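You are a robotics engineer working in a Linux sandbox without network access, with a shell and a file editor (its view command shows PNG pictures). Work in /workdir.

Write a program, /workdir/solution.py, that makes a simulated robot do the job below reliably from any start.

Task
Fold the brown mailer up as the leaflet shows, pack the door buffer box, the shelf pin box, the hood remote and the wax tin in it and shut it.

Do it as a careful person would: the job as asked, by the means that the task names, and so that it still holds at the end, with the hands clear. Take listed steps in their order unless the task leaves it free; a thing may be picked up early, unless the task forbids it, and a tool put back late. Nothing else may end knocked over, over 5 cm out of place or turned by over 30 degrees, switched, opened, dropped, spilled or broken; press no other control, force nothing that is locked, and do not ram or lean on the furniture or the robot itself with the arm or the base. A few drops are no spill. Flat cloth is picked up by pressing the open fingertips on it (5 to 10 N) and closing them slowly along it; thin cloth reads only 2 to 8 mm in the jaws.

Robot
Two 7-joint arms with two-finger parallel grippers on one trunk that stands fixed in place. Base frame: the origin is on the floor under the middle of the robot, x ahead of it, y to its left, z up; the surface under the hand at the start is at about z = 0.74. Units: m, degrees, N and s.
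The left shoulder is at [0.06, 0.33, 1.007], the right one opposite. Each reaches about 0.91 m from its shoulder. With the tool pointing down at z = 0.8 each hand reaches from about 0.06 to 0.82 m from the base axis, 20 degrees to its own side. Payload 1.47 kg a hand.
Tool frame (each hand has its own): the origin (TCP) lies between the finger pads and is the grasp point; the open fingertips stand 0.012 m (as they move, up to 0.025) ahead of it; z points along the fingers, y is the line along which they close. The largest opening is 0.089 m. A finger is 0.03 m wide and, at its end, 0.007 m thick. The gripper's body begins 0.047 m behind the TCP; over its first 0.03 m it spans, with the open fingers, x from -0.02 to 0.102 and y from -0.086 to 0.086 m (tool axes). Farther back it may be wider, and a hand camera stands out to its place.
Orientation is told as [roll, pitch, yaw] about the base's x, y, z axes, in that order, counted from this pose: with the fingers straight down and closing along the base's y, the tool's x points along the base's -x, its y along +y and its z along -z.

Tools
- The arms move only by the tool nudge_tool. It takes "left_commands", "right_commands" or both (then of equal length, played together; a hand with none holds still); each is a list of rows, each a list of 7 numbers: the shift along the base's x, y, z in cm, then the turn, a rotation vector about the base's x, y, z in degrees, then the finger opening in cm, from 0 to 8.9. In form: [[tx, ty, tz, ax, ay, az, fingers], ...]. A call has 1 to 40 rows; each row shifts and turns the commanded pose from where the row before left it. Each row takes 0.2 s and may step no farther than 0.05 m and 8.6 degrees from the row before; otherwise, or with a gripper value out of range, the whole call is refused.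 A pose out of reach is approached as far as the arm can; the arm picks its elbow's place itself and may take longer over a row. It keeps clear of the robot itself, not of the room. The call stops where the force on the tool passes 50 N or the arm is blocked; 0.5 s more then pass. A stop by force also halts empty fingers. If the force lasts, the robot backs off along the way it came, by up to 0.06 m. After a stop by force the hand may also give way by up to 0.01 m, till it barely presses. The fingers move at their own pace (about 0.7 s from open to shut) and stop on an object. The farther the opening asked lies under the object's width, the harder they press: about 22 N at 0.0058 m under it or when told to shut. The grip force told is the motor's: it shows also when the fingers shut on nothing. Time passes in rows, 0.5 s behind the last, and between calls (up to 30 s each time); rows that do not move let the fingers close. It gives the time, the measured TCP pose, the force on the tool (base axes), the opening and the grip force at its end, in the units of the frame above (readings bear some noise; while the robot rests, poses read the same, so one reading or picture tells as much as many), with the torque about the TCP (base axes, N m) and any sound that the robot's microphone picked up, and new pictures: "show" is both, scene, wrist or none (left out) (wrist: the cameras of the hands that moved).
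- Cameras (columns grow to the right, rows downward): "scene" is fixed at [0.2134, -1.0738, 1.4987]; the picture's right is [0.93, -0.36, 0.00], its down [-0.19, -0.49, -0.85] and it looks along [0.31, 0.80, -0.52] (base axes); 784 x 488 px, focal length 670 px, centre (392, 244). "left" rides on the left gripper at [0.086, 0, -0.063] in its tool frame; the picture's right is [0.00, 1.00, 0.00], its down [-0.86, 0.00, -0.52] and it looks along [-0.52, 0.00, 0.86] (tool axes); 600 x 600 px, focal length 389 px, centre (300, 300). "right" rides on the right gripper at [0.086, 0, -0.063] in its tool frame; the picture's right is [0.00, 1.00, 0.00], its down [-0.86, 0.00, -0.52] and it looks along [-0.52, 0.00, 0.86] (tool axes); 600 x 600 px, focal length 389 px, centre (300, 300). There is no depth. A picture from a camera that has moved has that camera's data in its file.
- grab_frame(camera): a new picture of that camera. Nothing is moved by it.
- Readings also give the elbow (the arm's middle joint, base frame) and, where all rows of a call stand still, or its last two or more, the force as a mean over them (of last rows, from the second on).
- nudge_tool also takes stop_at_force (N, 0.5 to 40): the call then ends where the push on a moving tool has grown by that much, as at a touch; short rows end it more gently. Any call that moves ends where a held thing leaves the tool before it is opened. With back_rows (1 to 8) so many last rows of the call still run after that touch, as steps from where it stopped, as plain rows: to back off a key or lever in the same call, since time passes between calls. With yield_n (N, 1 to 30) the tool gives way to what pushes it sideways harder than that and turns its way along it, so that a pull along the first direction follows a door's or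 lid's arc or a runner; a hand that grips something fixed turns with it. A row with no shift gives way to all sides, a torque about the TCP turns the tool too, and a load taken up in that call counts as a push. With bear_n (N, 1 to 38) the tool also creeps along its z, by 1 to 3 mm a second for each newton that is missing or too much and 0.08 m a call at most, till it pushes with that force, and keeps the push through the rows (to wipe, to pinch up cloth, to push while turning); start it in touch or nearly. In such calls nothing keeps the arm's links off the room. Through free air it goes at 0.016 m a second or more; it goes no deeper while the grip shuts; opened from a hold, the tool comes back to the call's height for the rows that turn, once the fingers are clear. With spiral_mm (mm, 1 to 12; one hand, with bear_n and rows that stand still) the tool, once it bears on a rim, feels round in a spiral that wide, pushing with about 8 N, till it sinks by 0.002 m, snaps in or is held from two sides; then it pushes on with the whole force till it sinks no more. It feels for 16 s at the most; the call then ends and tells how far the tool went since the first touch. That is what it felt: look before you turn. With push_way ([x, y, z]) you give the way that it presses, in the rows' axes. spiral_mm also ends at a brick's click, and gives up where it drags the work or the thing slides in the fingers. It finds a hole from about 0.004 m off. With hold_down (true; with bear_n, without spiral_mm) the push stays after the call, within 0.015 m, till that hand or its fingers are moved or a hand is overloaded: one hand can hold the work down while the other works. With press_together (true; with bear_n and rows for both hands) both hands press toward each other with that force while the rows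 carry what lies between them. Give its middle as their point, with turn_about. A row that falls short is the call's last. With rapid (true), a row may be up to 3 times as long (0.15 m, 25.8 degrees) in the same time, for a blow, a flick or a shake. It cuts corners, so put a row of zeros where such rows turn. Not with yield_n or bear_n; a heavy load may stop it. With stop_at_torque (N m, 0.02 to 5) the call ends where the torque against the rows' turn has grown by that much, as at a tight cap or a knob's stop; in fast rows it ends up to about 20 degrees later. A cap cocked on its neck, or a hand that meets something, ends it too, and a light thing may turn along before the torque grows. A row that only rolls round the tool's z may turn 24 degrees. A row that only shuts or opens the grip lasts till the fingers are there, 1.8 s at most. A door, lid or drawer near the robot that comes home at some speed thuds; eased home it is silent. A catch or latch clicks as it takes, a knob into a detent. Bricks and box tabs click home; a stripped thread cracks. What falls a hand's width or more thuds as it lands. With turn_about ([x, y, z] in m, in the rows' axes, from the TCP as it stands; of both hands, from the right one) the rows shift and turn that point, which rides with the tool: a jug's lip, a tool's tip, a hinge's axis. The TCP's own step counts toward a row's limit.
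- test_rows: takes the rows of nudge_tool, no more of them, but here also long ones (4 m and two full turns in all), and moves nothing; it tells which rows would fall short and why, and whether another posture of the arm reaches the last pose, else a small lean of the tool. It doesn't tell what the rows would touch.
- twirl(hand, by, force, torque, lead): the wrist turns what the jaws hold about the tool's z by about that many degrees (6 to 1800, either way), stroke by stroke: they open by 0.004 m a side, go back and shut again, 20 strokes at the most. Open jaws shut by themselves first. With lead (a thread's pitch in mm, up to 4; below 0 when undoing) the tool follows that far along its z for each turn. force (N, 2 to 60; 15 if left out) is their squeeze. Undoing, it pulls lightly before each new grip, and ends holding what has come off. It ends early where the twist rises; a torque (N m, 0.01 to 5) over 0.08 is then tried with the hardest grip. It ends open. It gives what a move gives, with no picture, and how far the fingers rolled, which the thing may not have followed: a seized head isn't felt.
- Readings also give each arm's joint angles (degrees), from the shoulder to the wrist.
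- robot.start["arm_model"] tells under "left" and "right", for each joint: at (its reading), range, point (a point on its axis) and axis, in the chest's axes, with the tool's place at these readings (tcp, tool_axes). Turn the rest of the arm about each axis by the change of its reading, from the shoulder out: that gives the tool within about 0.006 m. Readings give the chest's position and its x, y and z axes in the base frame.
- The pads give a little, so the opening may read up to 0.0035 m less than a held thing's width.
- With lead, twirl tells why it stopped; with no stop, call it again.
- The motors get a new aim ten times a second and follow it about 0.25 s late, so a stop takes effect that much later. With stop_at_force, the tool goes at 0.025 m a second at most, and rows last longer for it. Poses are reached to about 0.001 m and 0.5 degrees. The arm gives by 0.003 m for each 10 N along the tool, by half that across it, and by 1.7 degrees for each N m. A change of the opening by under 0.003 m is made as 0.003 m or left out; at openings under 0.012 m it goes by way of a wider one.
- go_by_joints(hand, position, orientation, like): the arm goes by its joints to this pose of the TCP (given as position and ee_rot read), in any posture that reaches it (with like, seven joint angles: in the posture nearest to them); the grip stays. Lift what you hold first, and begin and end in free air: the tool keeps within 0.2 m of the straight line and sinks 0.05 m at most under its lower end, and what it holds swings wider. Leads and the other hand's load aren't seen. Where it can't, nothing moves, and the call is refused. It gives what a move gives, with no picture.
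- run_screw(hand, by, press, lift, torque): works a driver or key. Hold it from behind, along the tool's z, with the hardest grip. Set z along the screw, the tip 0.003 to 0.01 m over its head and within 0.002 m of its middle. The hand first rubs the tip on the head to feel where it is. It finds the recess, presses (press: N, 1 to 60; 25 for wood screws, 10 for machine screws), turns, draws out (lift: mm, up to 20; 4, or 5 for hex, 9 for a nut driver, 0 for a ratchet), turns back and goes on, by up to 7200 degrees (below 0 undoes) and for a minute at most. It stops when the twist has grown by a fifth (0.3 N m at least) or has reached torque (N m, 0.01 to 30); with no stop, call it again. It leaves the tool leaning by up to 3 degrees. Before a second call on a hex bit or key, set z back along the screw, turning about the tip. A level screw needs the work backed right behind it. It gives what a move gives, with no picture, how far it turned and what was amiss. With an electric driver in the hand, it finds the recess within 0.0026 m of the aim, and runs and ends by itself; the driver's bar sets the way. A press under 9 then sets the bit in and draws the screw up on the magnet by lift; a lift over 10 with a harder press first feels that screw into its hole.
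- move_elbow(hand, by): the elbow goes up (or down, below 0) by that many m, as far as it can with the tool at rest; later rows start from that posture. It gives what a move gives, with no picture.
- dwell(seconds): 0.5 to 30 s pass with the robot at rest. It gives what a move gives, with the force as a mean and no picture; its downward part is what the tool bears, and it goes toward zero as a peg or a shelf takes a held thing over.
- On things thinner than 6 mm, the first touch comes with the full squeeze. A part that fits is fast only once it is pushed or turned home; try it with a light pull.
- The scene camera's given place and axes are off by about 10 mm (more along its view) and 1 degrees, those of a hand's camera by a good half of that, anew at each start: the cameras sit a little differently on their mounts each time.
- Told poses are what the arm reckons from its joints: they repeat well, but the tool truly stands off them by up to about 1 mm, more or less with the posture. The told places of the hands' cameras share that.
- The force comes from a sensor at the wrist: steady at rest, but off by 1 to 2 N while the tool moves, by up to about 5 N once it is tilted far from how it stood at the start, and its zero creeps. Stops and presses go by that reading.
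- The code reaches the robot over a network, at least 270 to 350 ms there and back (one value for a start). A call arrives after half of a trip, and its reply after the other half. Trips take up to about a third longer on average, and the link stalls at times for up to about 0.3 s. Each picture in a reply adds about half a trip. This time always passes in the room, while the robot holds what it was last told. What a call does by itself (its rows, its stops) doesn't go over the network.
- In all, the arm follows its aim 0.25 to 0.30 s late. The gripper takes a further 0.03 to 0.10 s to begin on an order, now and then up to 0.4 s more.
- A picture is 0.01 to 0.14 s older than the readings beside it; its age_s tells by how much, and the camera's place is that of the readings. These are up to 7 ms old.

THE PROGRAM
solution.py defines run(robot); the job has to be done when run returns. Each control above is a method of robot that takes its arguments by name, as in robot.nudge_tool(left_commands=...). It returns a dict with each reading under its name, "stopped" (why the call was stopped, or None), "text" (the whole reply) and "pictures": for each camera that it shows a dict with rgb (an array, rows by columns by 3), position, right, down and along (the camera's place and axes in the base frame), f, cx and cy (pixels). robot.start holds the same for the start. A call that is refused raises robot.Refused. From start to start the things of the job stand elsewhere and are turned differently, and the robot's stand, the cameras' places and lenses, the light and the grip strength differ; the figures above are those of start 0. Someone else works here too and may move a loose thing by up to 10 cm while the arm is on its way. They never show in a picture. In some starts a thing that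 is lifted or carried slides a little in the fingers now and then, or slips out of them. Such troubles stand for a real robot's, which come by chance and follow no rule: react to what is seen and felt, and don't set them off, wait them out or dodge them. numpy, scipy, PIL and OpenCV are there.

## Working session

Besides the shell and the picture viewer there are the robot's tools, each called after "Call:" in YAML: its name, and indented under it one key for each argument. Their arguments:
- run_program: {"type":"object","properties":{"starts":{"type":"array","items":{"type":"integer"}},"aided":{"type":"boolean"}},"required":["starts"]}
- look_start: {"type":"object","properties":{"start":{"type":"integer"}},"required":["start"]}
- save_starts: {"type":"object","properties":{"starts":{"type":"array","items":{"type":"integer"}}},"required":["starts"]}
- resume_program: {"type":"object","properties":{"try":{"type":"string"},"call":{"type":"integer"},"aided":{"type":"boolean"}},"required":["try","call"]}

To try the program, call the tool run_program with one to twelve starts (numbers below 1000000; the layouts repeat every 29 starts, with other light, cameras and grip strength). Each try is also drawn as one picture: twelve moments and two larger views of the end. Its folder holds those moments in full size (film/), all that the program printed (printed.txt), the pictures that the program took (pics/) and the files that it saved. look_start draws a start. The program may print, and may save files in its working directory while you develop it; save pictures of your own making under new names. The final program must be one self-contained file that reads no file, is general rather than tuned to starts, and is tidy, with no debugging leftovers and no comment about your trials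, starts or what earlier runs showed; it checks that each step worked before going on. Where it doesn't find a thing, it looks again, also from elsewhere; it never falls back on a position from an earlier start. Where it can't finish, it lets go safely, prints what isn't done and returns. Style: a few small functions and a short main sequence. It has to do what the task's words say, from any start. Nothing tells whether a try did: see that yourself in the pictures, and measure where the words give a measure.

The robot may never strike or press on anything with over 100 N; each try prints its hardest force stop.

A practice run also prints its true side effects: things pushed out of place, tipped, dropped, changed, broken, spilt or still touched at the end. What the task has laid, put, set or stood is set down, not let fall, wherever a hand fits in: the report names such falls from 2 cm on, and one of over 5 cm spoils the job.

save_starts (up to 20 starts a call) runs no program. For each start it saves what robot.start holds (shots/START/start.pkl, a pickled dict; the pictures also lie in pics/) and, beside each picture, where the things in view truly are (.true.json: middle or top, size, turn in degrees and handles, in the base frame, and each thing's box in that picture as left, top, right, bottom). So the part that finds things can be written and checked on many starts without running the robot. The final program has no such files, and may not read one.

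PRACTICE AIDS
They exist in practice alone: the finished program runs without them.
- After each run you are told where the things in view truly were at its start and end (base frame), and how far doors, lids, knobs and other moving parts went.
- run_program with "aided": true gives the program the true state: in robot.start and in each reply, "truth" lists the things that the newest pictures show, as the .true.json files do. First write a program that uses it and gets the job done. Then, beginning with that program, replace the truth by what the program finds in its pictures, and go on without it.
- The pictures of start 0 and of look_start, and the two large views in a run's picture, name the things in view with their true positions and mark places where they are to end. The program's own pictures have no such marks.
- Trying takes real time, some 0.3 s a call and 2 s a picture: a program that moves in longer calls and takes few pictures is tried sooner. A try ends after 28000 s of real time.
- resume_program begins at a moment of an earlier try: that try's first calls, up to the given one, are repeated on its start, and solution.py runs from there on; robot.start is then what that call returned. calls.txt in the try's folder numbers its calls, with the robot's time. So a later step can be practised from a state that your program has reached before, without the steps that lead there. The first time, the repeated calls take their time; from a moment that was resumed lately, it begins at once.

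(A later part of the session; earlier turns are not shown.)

View /workdir/dev/all_scene.png

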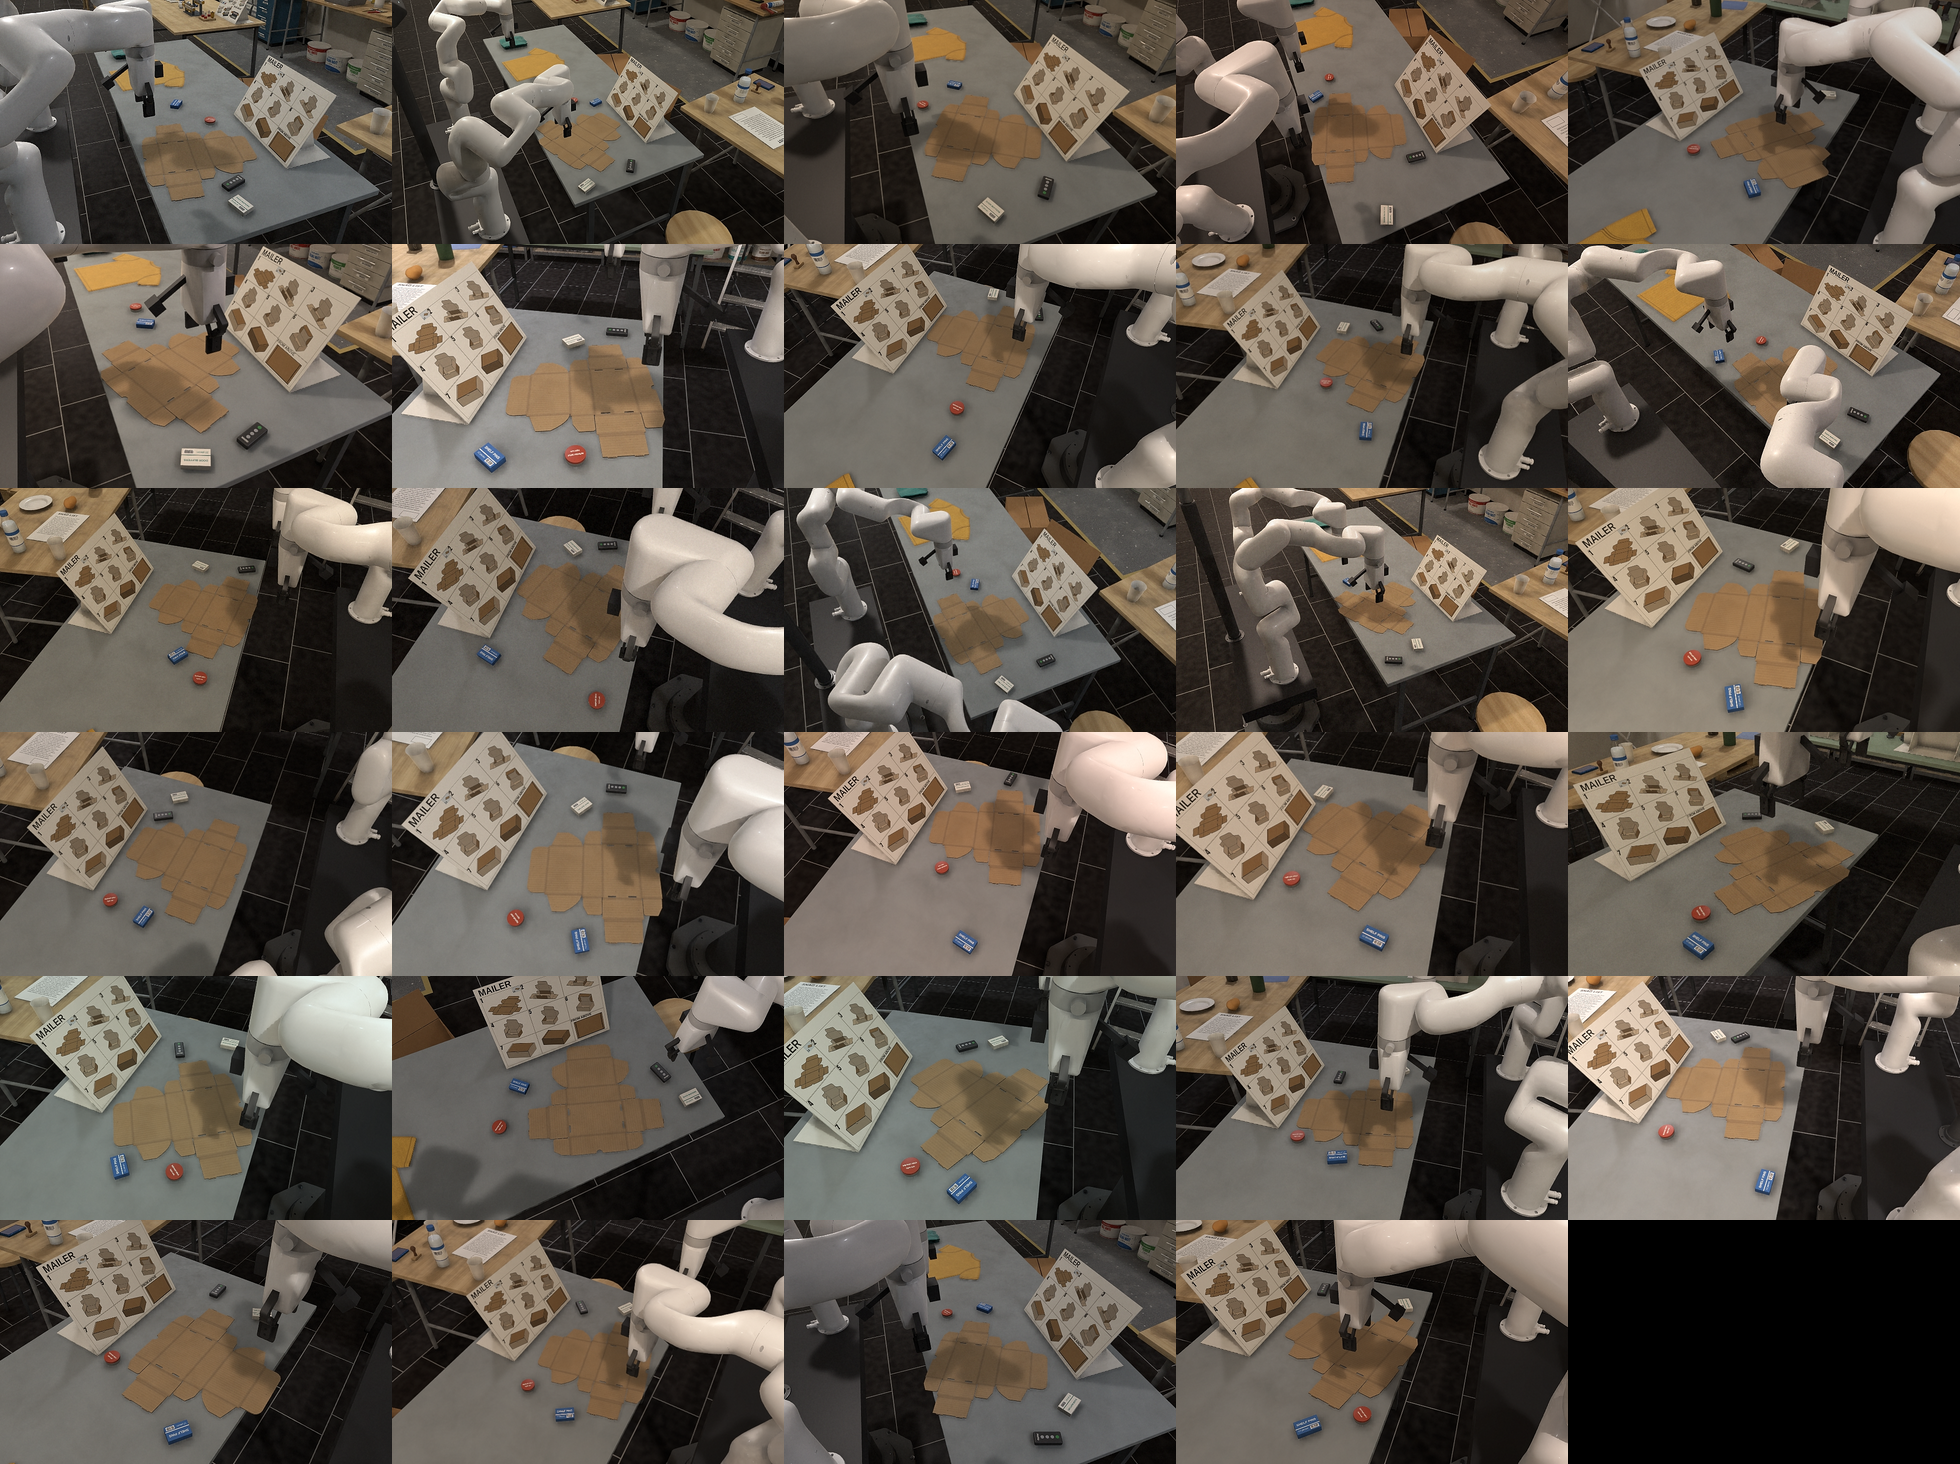

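View /workdir/dev/leaf.png

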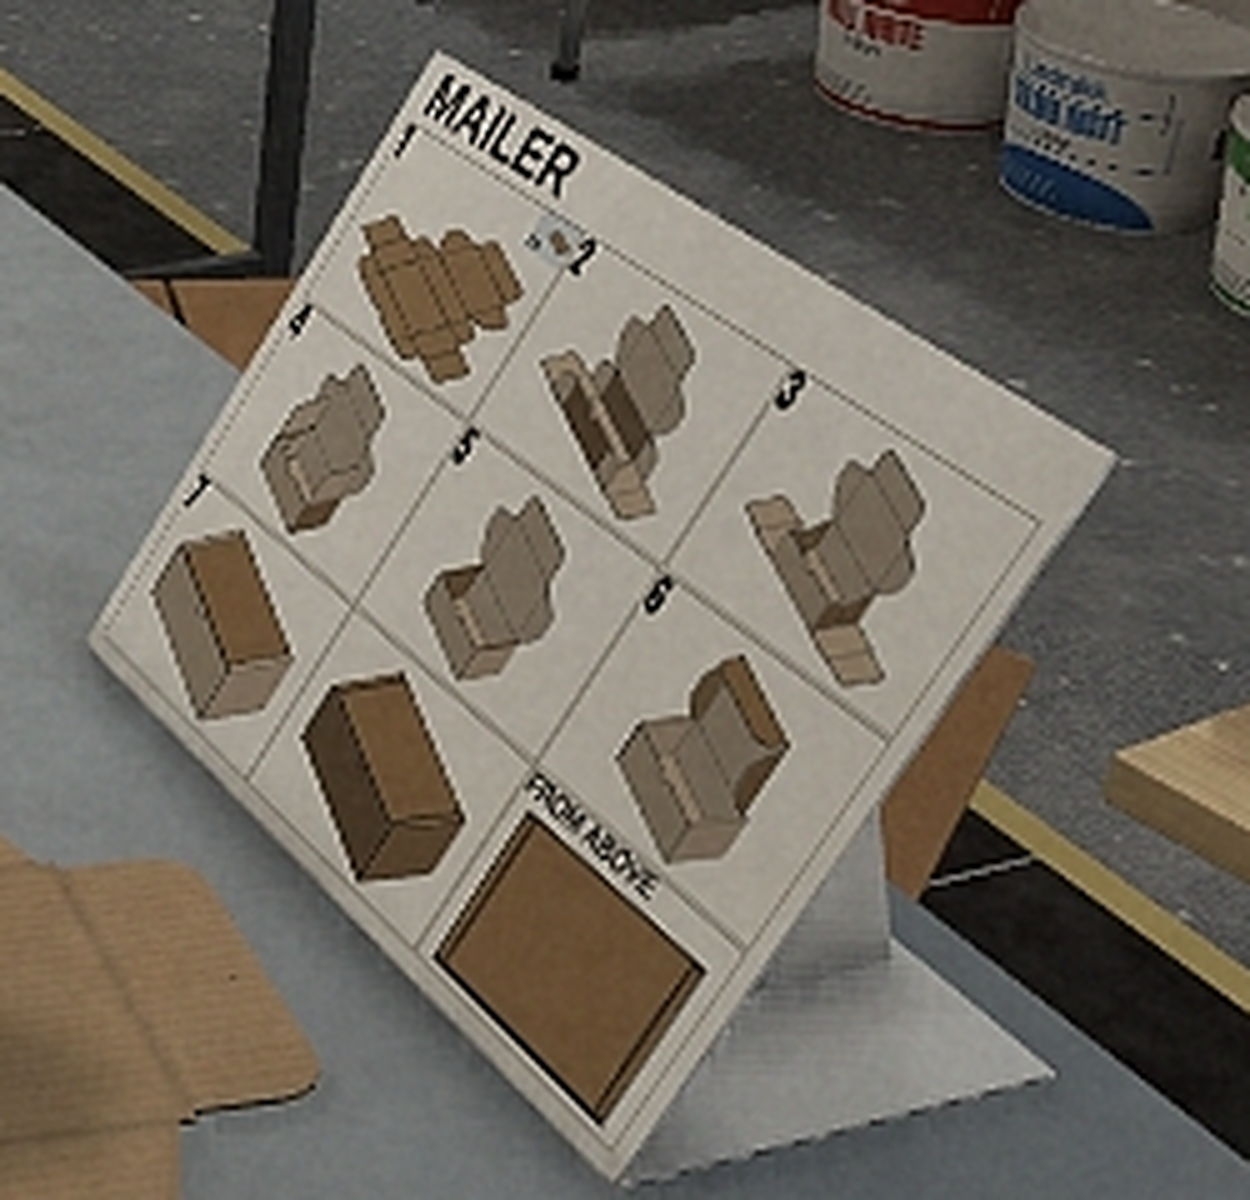

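```bash
cd /workdir
cat > dev/lib.py <<'E'
import numpy as np, cv2, json, pickle
from scipy.spatial.transform import Rotation as Rot
np.set_printoptions(precision=4, suppress=True, linewidth=200)
R0 = np.diag([-1.0, 1.0, -1.0])
def rot(axis, deg):
    a = np.asarray({'x':(1,0,0),'y':(0,1,0),'z':(0,0,1)}[axis] if isinstance(axis,str) else axis, float)
    return Rot.from_rotvec(a/np.linalg.norm(a)*np.radians(deg)).as_matrix()
def ee(r): return Rot.from_euler('xyz', r, degrees=True).as_matrix() @ R0
def rpy(R): return Rot.from_matrix(R @ R0).as_euler('xyz', degrees=True).tolist()
def rv(R): return np.degrees(Rot.from_matrix(R).as_rotvec())
class Bot:
    def __init__(s, robot):
        s.r = robot; s.last = robot.start; s.cmd = {}
        for h in ('left','right'):
            s.cmd[h] = [*s.meas(h), min(s.last[h+'_width'],0.089)]
    def meas(s, h): return np.array(s.last[h+'_position']), ee(s.last[h+'_ee_rot'])
    def force(s,h): return np.array(s.last[h+'_contact_force'])
    def sync(s, h): s.cmd[h][:2] = s.meas(h)
    def dense(s, h, way, step, turn):
        p,R,w = s.cmd[h]; out=[]
        for q,Q,v in way:
            q = p if q is None else np.asarray(q,float); Q = R if Q is None else Q; v = w if v is None else v
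            r = rv(Q@R.T); n = max(1,int(np.ceil(max(np.linalg.norm(q-p)/step, np.linalg.norm(r)/turn)-1e-6)))
            for i in range(1,n+1):
                out.append((p+(q-p)*i/n, Rot.from_rotvec(np.radians(r)*i/n).as_matrix()@R, v))
            p,R,w=q,Q,v
        return out
    def go(s, left=None, right=None, step=0.04, turn=8.0, **kw):
        D = {h:s.dense(h,w,step,turn) for h,w in (('left',left),('right',right)) if w}
        n = max(map(len,D.values()))
        for h in D: D[h] += [D[h][-1]]*(n-len(D[h]))
        show = kw.pop('show',None)
        for i in range(0,n,40):
            args={}
            for h in D:
                rows=[]; p,R,w = s.cmd[h]
                for q,Q,v in D[h][i:i+40]:
                    rows.append([*((q-p)*100).tolist(), *rv(Q@R.T).tolist(), float(np.clip(v*100,0,8.9))]); p,R,w=q,Q,v
                s.cmd[h]=[p,R,w]; args[h+'_commands']=rows
            if show and i+40>=n: args['show']=show
            s.last = s.r.nudge_tool(**args, **kw)
            if s.last['stopped'] or 'bear_n' in kw or 'yield_n' in kw:
                for h in D: s.sync(h)
            if s.last['stopped']:
                print('STOP', s.last['stopped']); break
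        return s.last
    def mv(s,h,p=None,R=None,w=None,**kw): return s.go(**{h:[(p,R,w)]},**kw)
    def st(s,tag=''):
        L=s.last
        print(tag,'t',L['t'],*[f"| {h[0]} p{L[h+'_position']} r{L[h+'_ee_rot']} F{L[h+'_contact_force']} w{L[h+'_width']}" for h in ('left','right')])
    def pic(s,cam):
        r=s.r.grab_frame(camera=cam); s.truth=r.get('truth'); return r['pictures'][cam]
def things(tr):
    tr = tr['things'] if isinstance(tr,dict) else tr
    return {t['name'].replace('brown mailer ',''):t for t in tr}
def angles(tr):
    return {n:t['now'] for n,t in things(tr).items() if 'now' in t}
def lookat(cam_pos, target, up_hint):
    """tool pose so that the hand camera at cam_pos looks at target; picture's down ~ -up_hint"""
    al=np.asarray(target,float)-cam_pos; al/=np.linalg.norm(al)
    dn=-np.asarray(up_hint,float); dn-=al*(dn@al); dn/=np.linalg.norm(dn); rt=np.cross(dn,al)
    C=np.array([[0,1,0],[-0.856,0,-0.517],[-0.517,0,0.856]]).T
    R=np.c_[rt,dn,al]@C.T; U,_,V=np.linalg.svd(R); R=U@V
    return np.asarray(cam_pos)-R@np.array([0.086,0,-0.063]), R
E
cat > dev/mk.sh <<'E'
#!/bin/bash
cd /workdir; cat dev/lib.py "$@" > solution.py
E
chmod +x dev/mk.sh
cat > dev/e1.py <<'E'
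def run(robot):
    b=Bot(robot)
    print(json.dumps(robot.start['truth'])[:600])
    b.mv('left',[0.40,0.35,1.05])
    # top views of the blank
    for cp in ([0.60,-0.11,1.10],[0.50,-0.2,0.93],[0.70,-0.2,0.93]):
        p,R=lookat(np.array(cp),[cp[0]+0.001,cp[1],0.74],[-1,0,0])
        b.mv('right',p,R); b.st(); b.pic('right')
    p,R=lookat(np.array([0.62,-0.15,1.03]),[0.90,-0.15,0.86],[-1,0,-0.0])
    b.mv('right',p,R); b.st(); b.pic('right')
    print(b.last['text'])
    # the left hand as the right camera sees it
    b.mv('right',[0.45,-0.2,1.05],ee([0,0,0]))
    b.mv('left',[0.50,0.12,0.90],ee([0,0,90]))
    p,R=lookat(np.array([0.50,-0.17,0.96]),[0.50,0.12,0.95],[0,0,-1])
    print(robot.test_rows(right_commands=[[*((p-b.cmd['right'][0])*100),*rv(R@b.cmd['right'][1].T),8.9]])['text'])
    b.mv('right',p,R); b.st()
    for w in (0.089,0.045,0.0):
        b.go(left=[(None,None,w)]*5); b.st(); b.pic('right'); b.pic('left')
    b.mv('left',None,ee([0,0,0])); b.pic('right'); b.pic('scene')
E
dev/mk.sh dev/e1.py
```

```text
(no output)
```

Call:
run_program:
  starts: [0]
  aided: true

```text
start 0: the program ran to its end; ended at 38 s after 25 calls; force stops 0; side effects: none; picture: runs/004_start0/film.png
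truly, at the start (base frame, m): brown mailer middle [0.529, -0.102, 0.741], turned -99.0 degrees; door buffer box middle [0.627, -0.422, 0.748], turned -73.0 degrees; brown mailer inside top [0.533, -0.103, 0.743], turned -99.0 degrees; shelf pin box middle [0.659, 0.282, 0.749], turned 52.0 degrees; hood remote middle [0.654, -0.322, 0.748], turned 106.0 degrees; wax tin middle [0.744, 0.078, 0.749], turned 146.0 degrees; brown mailer left front ear middle [0.461, 0.032, 0.741], turned to -0.0 degrees (shut 90.0, open 0.0); brown mailer right front ear middle [0.421, -0.207, 0.741], turned to -0.0 degrees (shut 90.0, open 0.0); brown mailer left inner wall middle [0.562, 0.094, 0.741], turned to 0.0 degrees (shut 90.0, open 0.0); brown mailer left wall top middle [0.556, 0.06, 0.741], turned to 0.0 degrees (shut 90.0, open 0.0); brown mailer left outer wall middle [0.55, 0.026, 0.741], turned to -0.0 degrees (shut 90.0, open 0.0); brown mailer right wall top middle [0.502, -0.265, 0.741], turned to 0.0 degrees (shut 90.0, open 0.0); brown mailer right outer wall middle [0.507, -0.231, 0.741], turned to -0.0 degrees (shut 90.0, open 0.0); brown mailer right inner wall middle [0.496, -0.299, 0.741], turned to 0.0 degrees (shut 90.0, open 0.0); brown mailer front wall middle [0.44, -0.088, 0.741], turned to 0.0 degrees (shut 90.0, open 0.0); brown mailer right back ear middle [0.597, -0.237, 0.741], turned to 0.0 degrees (shut 90.0, open 0.0)
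truly, at the end (base frame, m): brown mailer middle [0.529, -0.102, 0.741], turned -99.0 degrees; door buffer box middle [0.627, -0.422, 0.748], turned -73.0 degrees; brown mailer inside top [0.533, -0.103, 0.743], turned -99.0 degrees; shelf pin box middle [0.659, 0.282, 0.749], turned 52.0 degrees; hood remote middle [0.654, -0.322, 0.748], turned 106.0 degrees; wax tin middle [0.744, 0.078, 0.749], turned 146.0 degrees; brown mailer left inner wall middle [0.562, 0.094, 0.741], turned to 0.0 degrees (shut 90.0, open 0.0); brown mailer left wall top middle [0.556, 0.06, 0.741], turned to 0.0 degrees (shut 90.0, open 0.0); brown mailer left front ear middle [0.461, 0.032, 0.741], turned to -0.0 degrees (shut 90.0, open 0.0); brown mailer left outer wall middle [0.55, 0.026, 0.741], turned to -0.0 degrees (shut 90.0, open 0.0); brown mailer left back ear middle [0.637, 0.003, 0.741], turned to 0.0 degrees (shut 90.0, open 0.0); brown mailer front wall middle [0.44, -0.088, 0.741], turned to 0.0 degrees (shut 90.0, open 0.0); brown mailer right front ear middle [0.421, -0.207, 0.741], turned to -0.0 degrees (shut 90.0, open 0.0); brown mailer back wall middle [0.618, -0.117, 0.741], turned to -0.0 degrees (shut 90.0, open 0.0); brown mailer left lid wing middle [0.725, -0.023, 0.741], turned to 0.0 degrees (shut 90.0, open 0.0); brown mailer right outer wall middle [0.507, -0.231, 0.741], turned to -0.0 degrees (shut 90.0, open 0.0)
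truly, parts that move: brown mailer left front ear turns from 90 (shut) to 0 (open) degrees: -0 at the start, -0 to -0 on the way, -0 at the end; brown mailer right front ear turns from 90 (shut) to 0 (open) degrees: -0 at the start, -0 to -0 on the way, -0 at the end; brown mailer left inner wall turns from 90 (shut) to 0 (open) degrees: 0 at the start, 0 to 0 on the way, 0 at the end; brown mailer left wall top turns from 90 (shut) to 0 (open) degrees: 0 at the start, 0 to 0 on the way, 0 at the end; brown mailer left outer wall turns from 90 (shut) to 0 (open) degrees: -0 at the start, -0 to -0 on the way, -0 at the end; brown mailer right wall top turns from 90 (shut) to 0 (open) degrees: 0 at the start, 0 to 0 on the way, 0 at the end; brown mailer right outer wall turns from 90 (shut) to 0 (open) degrees: -0 at the start, -0 to -0 on the way, -0 at the end; brown mailer right inner wall turns from 90 (shut) to 0 (open) degrees: 0 at the start, 0 to 0 on the way, 0 at the end
iler inside", "top": [0.533, -0.103, 0.743], "size": [0.152, 0.091], "yaw": -99.0}, {"name": "shelf pin box", "centre": [0.659, 0.282, 0.749], "size": [0.062, 0.04, 0.018], "yaw": 52.0, "tilt": 0, "foot_top_z": [0.74, 0.758]}, {"name": "hood remote", "centre": [0.654, -0.322, 0.748], "si
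 t 5.1 | l p[0.3996, 0.35, 1.0497] r[-0.1, 0.0, 0.1] F[-0.1, -0.2, 0.1] w0.0888 | r p[0.5876, -0.1379, 1.0105] r[-0.2, 24.0, -0.2] F[0.1, 0.0, 0.0] w0.0888
 t 7.9 | l p[0.3997, 0.3497, 1.0497] r[-0.1, 0.0, 0.1] F[0.0, -0.2, 0.2] w0.0888 | r p[0.4877, -0.228, 0.8417] r[0.1, 24.1, 0.1] F[0.3, 0.0, -0.1] w0.0888
 t 10.5 | l p[0.3996, 0.3498, 1.0497] r[0.0, 0.0, 0.1] F[0.0, -0.2, 0.1] w0.0888 | r p[0.6625, -0.2279, 0.8411] r[0.2, 24.0, 0.2] F[0.2, 0.8, -0.6] w0.0888
 t 13.6 | l p[0.3997, 0.3496, 1.0498] r[-0.1, 0.0, 0.1] F[0.1, 0.0, 0.3] w0.0888 | r p[0.6477, -0.1792, 1.0232] r[0.2, -34.7, -0.4] F[-0.1, -0.4, -0.1] w0.0888
t: 13.6
left_position: [0.3997, 0.3496, 1.0498]
left_ee_rot: [-0.1, 0.0, 0.1]
left_contact_force: [0.1, 0.0, 0.3]
left_wrist_torque: [0.0, 0.01, -0.01]
left_width: 0.0888
left_finger_force: 0.0
left_joint angles: [37.9, -33.0, -31.5, 128.4, -16.7, 81.0, -166.5]
left_elbow: [-0.02, 0.4271, 1.277]
right_position: [0.6477, -0.1792, 1.0232]
right_ee_rot: [0.2, -34.7, -0.4]
right_contact_force: [-0.1, -0.4, -0.1]
right_wrist_torque: [0.05, -0.03, 0.03]
right_width: 0.0888
right_finger_force: 0.0
right_joint angles: [123.3, -53.2, -80.9, 110.2, -83.0, 66.5, -117.1]
right_elbow: [0.2291, -0.4929, 1.1888]
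right joints allow a turn about the tool's z of: [310.0, -50.0]
chest position: [0.0001, 0.0001, 1.007]
chest axes: [[1.0, 0.0, 0.0], [0.0, 1.0, 0.0001], [0.0, -0.0001, 1.0]]
right hand would fall short: row 1 (row 1: joint 2, 7 at its end (1 is at the shoulder); short by 0.035 m and 25.0 degrees; another posture of the arm reaches the last pose)
 t 23.7 | l p[0.4995, 0.1197, 0.9] r[0.1, -0.2, 89.9] F[0.0, -0.1, 0.3] w0.0888 | r p[0.4099, -0.1277, 1.0209] r[13.8, -50.9, 58.9] F[0.3, -0.2, -0.1] w0.0888
 t 25.6 | l p[0.4995, 0.1198, 0.9] r[0.1, -0.2, 89.9] F[-0.3, 0.0, 0.0] w0.0888 | r p[0.4097, -0.1279, 1.0209] r[13.7, -50.8, 58.9] F[0.2, -0.2, -0.1] w0.0888
 t 29.1 | l p[0.4995, 0.1198, 0.9] r[0.1, -0.2, 89.9] F[-0.1, 0.0, 0.1] w0.0452 | r p[0.4097, -0.128, 1.0209] r[13.7, -50.8, 58.8] F[0.3, -0.2, 0.0] w0.0888
 t 32.5 | l p[0.4995, 0.1198, 0.9] r[0.1, -0.2, 89.9] F[0.0, 0.0, -0.2] w0.0 | r p[0.4097, -0.128, 1.0209] r[13.7, -50.8, 58.8] F[0.3, -0.1, -0.1] w0.0888
```

```bash
cd /workdir/runs/004_start0; ls . pics film; cat calls.txt | cut -c1-400 | head -30; cat printed.txt | head -3 | cut -c1-800
```

```text
.:
calls.txt
film
film.png
pics
printed.txt
solution.py

film:
00_0s.png
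01_5s.png
02_5s.png
03_10s.png
04_17s.png
05_24s.png
06_24s.png
07_29s.png
08_37s.png
09_38s.png
10_38s.png
11_38s.png

pics:
000_left.json
000_left.png
000_right.json
000_right.png
000_scene.json
000_scene.png
004_right.json
004_right.png
006_right.json
006_right.png
009_right.json
009_right.png
011_right.json
011_right.png
019_right.json
019_right.png
020_left.json
020_left.png
023_right.json
023_right.png
024_left.json
024_left.png
026_right.json
026_right.png
027_left.json
027_left.png
030_right.json
030_right.png
031_scene.json
031_scene.png
1 2.0 s nudge_tool
2 5.1 s nudge_tool
3 5.4 s grab_frame
4 7.9 s nudge_tool
5 8.3 s grab_frame
6 10.5 s nudge_tool
7 10.8 s grab_frame
8 13.6 s nudge_tool
9 14.0 s grab_frame
10 16.8 s nudge_tool
11 20.2 s nudge_tool
12 20.5 s test_rows
13 23.7 s nudge_tool
14 25.6 s nudge_tool
15 26.0 s grab_frame
16 26.5 s grab_frame
17 29.1 s nudge_tool
18 29.5 s grab_frame
19 30.0 s grab_frame
20 32.5 s nudge_tool
21 32.9 s grab_frame
22 33.5 s grab_frame
23 37.0 s nudge_tool
24 37.4 s grab_frame
25 38.0 s grab_frame
[{"name": "brown mailer", "centre": [0.529, -0.102, 0.741], "size": [0.196, 0.118, 0.003], "yaw": -99.0, "tilt": 0, "foot_top_z": [0.74, 0.743]}, {"name": "door buffer box", "centre": [0.627, -0.422, 0.748], "size": [0.066, 0.044, 0.017], "yaw": -73.0, "tilt": 0, "foot_top_z": [0.74, 0.757]}, {"name": "brown mailer inside", "top": [0.533, -0.103, 0.743], "size": [0.152, 0.091], "yaw": -99.0}, {"name": "shelf pin box", "centre": [0.659, 0.282, 0.749], "size": [0.062, 0.04, 0.018], "yaw": 52.0, "tilt": 0, "foot_top_z": [0.74, 0.758]}, {"name": "hood remote", "centre": [0.654, -0.322, 0.748], "si
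 t 5.1 | l p[0.3996, 0.35, 1.0497] r[-0.1, 0.0, 0.1] F[-0.1, -0.2, 0.1] w0.0888 | r p[0.5876, -0.1379, 1.0105] r[-0.2, 24.0, -0.2] F[0.1, 0.0, 0.0] w0.0888
 t 7.9 | l p[0.3997, 0.3497, 1.0497] r[-0.1, 0.0, 0.1] F[0.0, -0.2, 0.2] w0.0888 | r p[0.4877, -0.228, 0.8417] r[0.1, 24.1, 0.1] F[0.3, 0.0, -0.1] w0.0888
```

View /workdir/runs/004_start0/film.png

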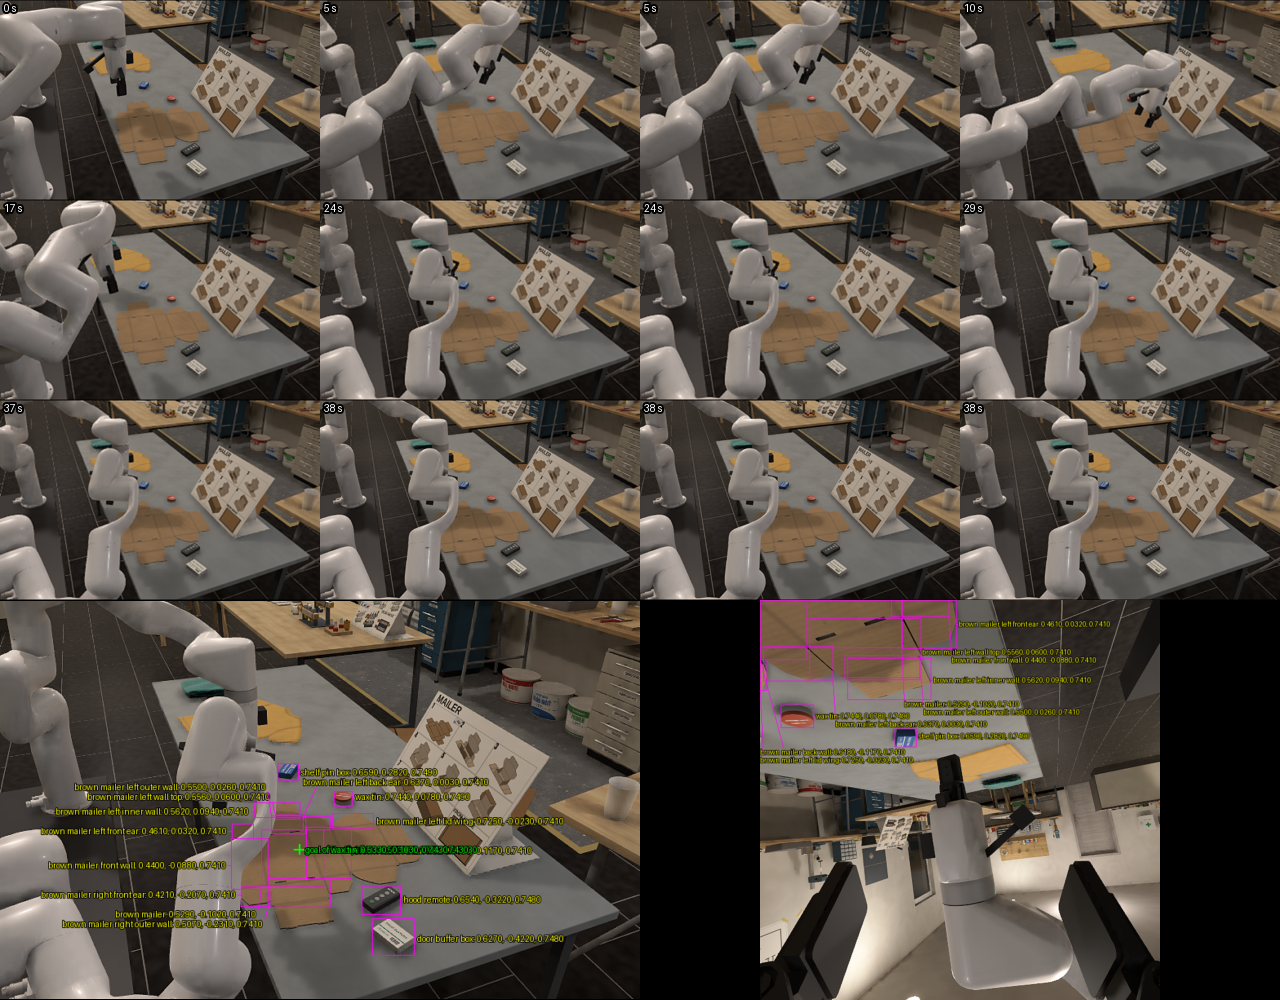

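```bash
cd /workdir; cat > dev/mont.py <<'E'
import sys
from PIL import Image, ImageDraw
# mont.py out ncols scale files...
out,n,k=sys.argv[1],int(sys.argv[2]),float(sys.argv[3]); fs=sys.argv[4:]
ims=[Image.open(f).convert('RGB') for f in fs]
ims=[im.resize((int(im.width*k),int(im.height*k)),Image.LANCZOS) for im in ims]
W=max(i.width for i in ims);H=max(i.height for i in ims)
M=Image.new('RGB',(W*n,H*((len(ims)+n-1)//n)))
for i,im in enumerate(ims):
    ImageDraw.Draw(im).text((3,3),fs[i].split('/')[-1][:-4],fill=(255,255,0)); M.paste(im,((i%n)*W,(i//n)*H))
M.save(out)
E
P=runs/004_start0/pics; python3 dev/mont.py dev/v.png 2 1.2 $P/004_right.png $P/006_right.png $P/009_right.png $P/011_right.png;  python3 dev/mont.py dev/v2.png 3 0.9 $P/019_right.png $P/023_right.png $P/026_right.png $P/030_right.png $P/024_left.png $P/027_left.png
```

```text
(no output)
```

View /workdir/dev/v.png

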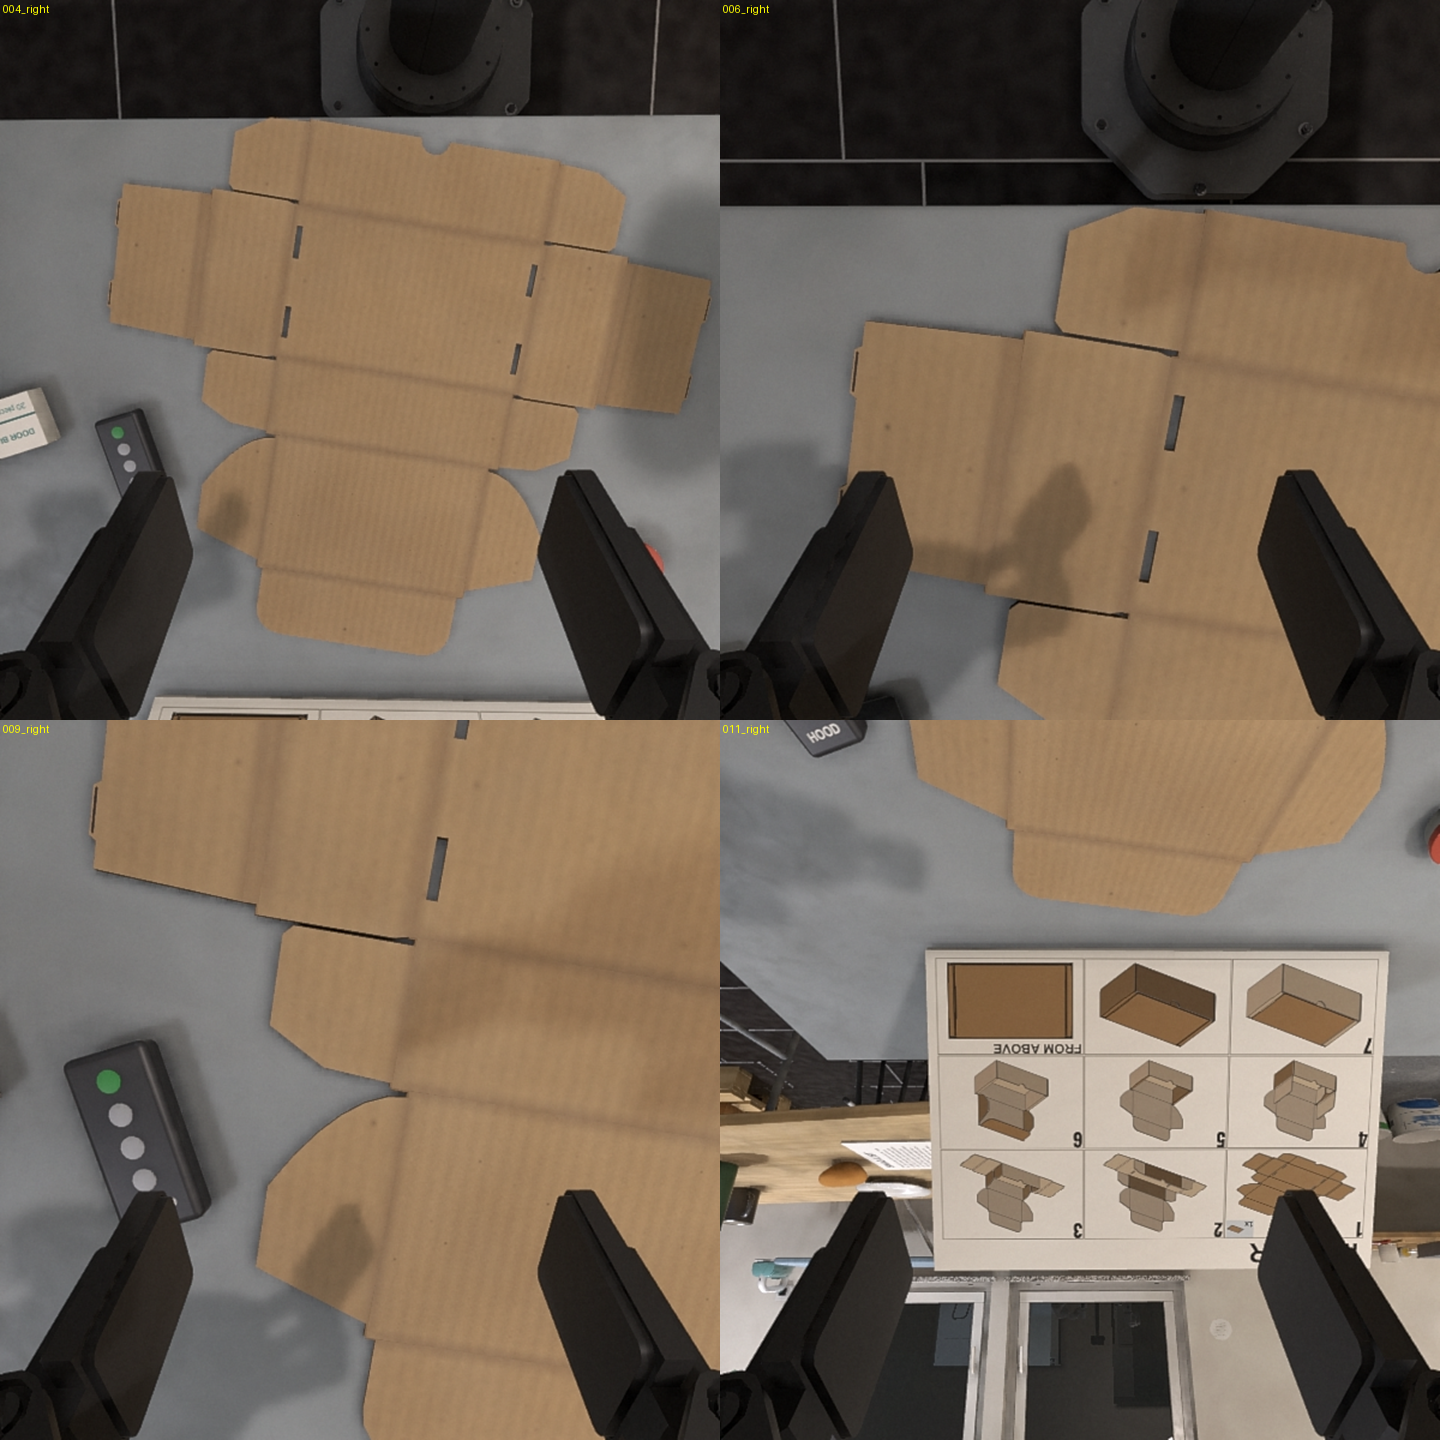

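View /workdir/dev/v2.png

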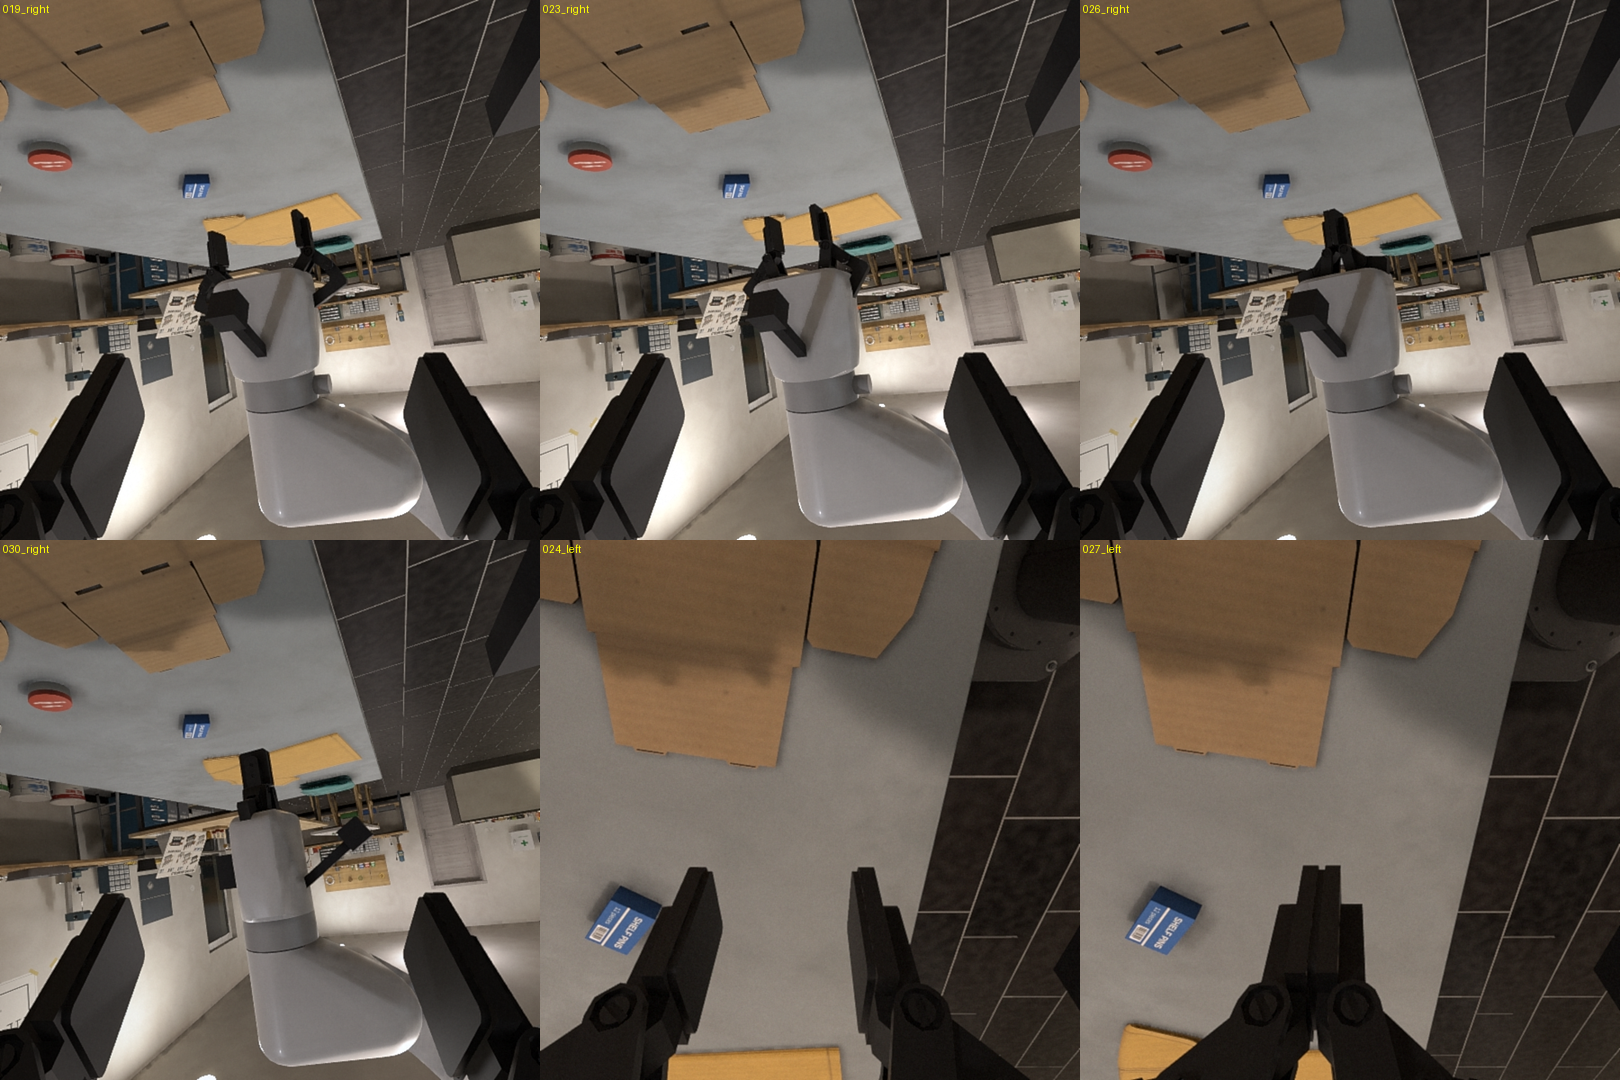

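```bash
cd /workdir; cat > dev/ortho.py <<'E'
import json,numpy as np,cv2,sys
def load(f):
    d=json.load(open(f[:-4]+'.json')); d={k:np.array(v) if isinstance(v,list) else v for k,v in d.items()}
    d['rgb']=cv2.imread(f)[:,:,::-1].copy(); return d
def proj(c,P):
    D=P-c['position']; z=D@c['along']
    return c['cx']+c['f']*(D@c['right'])/z, c['cy']+c['f']*(D@c['down'])/z
def ortho(c,o,yaw,z,ur,vr,k):
    u=np.arange(ur[1],ur[0],-1/k); v=np.arange(vr[1],vr[0],-1/k)
    V,U=np.meshgrid(v,u); a=np.radians(yaw)
    P=np.stack([o[0]+(U*np.cos(a)-V*np.sin(a))/1000,o[1]+(U*np.sin(a)+V*np.cos(a))/1000,np.full(U.shape,z)],-1)
    x,y=proj(c,P)
    return cv2.remap(c['rgb'],(x-0.5).astype(np.float32),(y-0.5).astype(np.float32),cv2.INTER_CUBIC)
if __name__=='__main__':
    c=load('runs/004_start0/pics/004_right.png'); k=3.2
    im=ortho(c,[0.529,-0.102],-9.3,0.743,(-140,310),(-250,250),k)[:,:,::-1].copy()
    for u in range(-140,310,20):
        y=int((310-u)*k); ov=im.copy(); cv2.line(ov,(0,y),(2000,y),(255,255,0),1); im=cv2.addWeighted(ov,.3,im,.7,0); cv2.putText(im,str(u),(0,y),0,.45,(0,255,255))
    for v in range(-240,250,20):
        x=int((250-v)*k); ov=im.copy(); cv2.line(ov,(x,0),(x,2000),(255,255,0),1); im=cv2.addWeighted(ov,.3,im,.7,0); cv2.putText(im,str(v),(x,12),0,.45,(0,255,255))
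    cv2.imwrite('dev/v.png',im)
E
python3 dev/ortho.py; python3 -c "
from PIL import Image
Image.open('runs/004_start0/pics/011_right.png').crop((160,180,570,470)).rotate(180).resize((1640,1160),Image.LANCZOS).save('dev/v2.png')"
```

```text
(no output)
```

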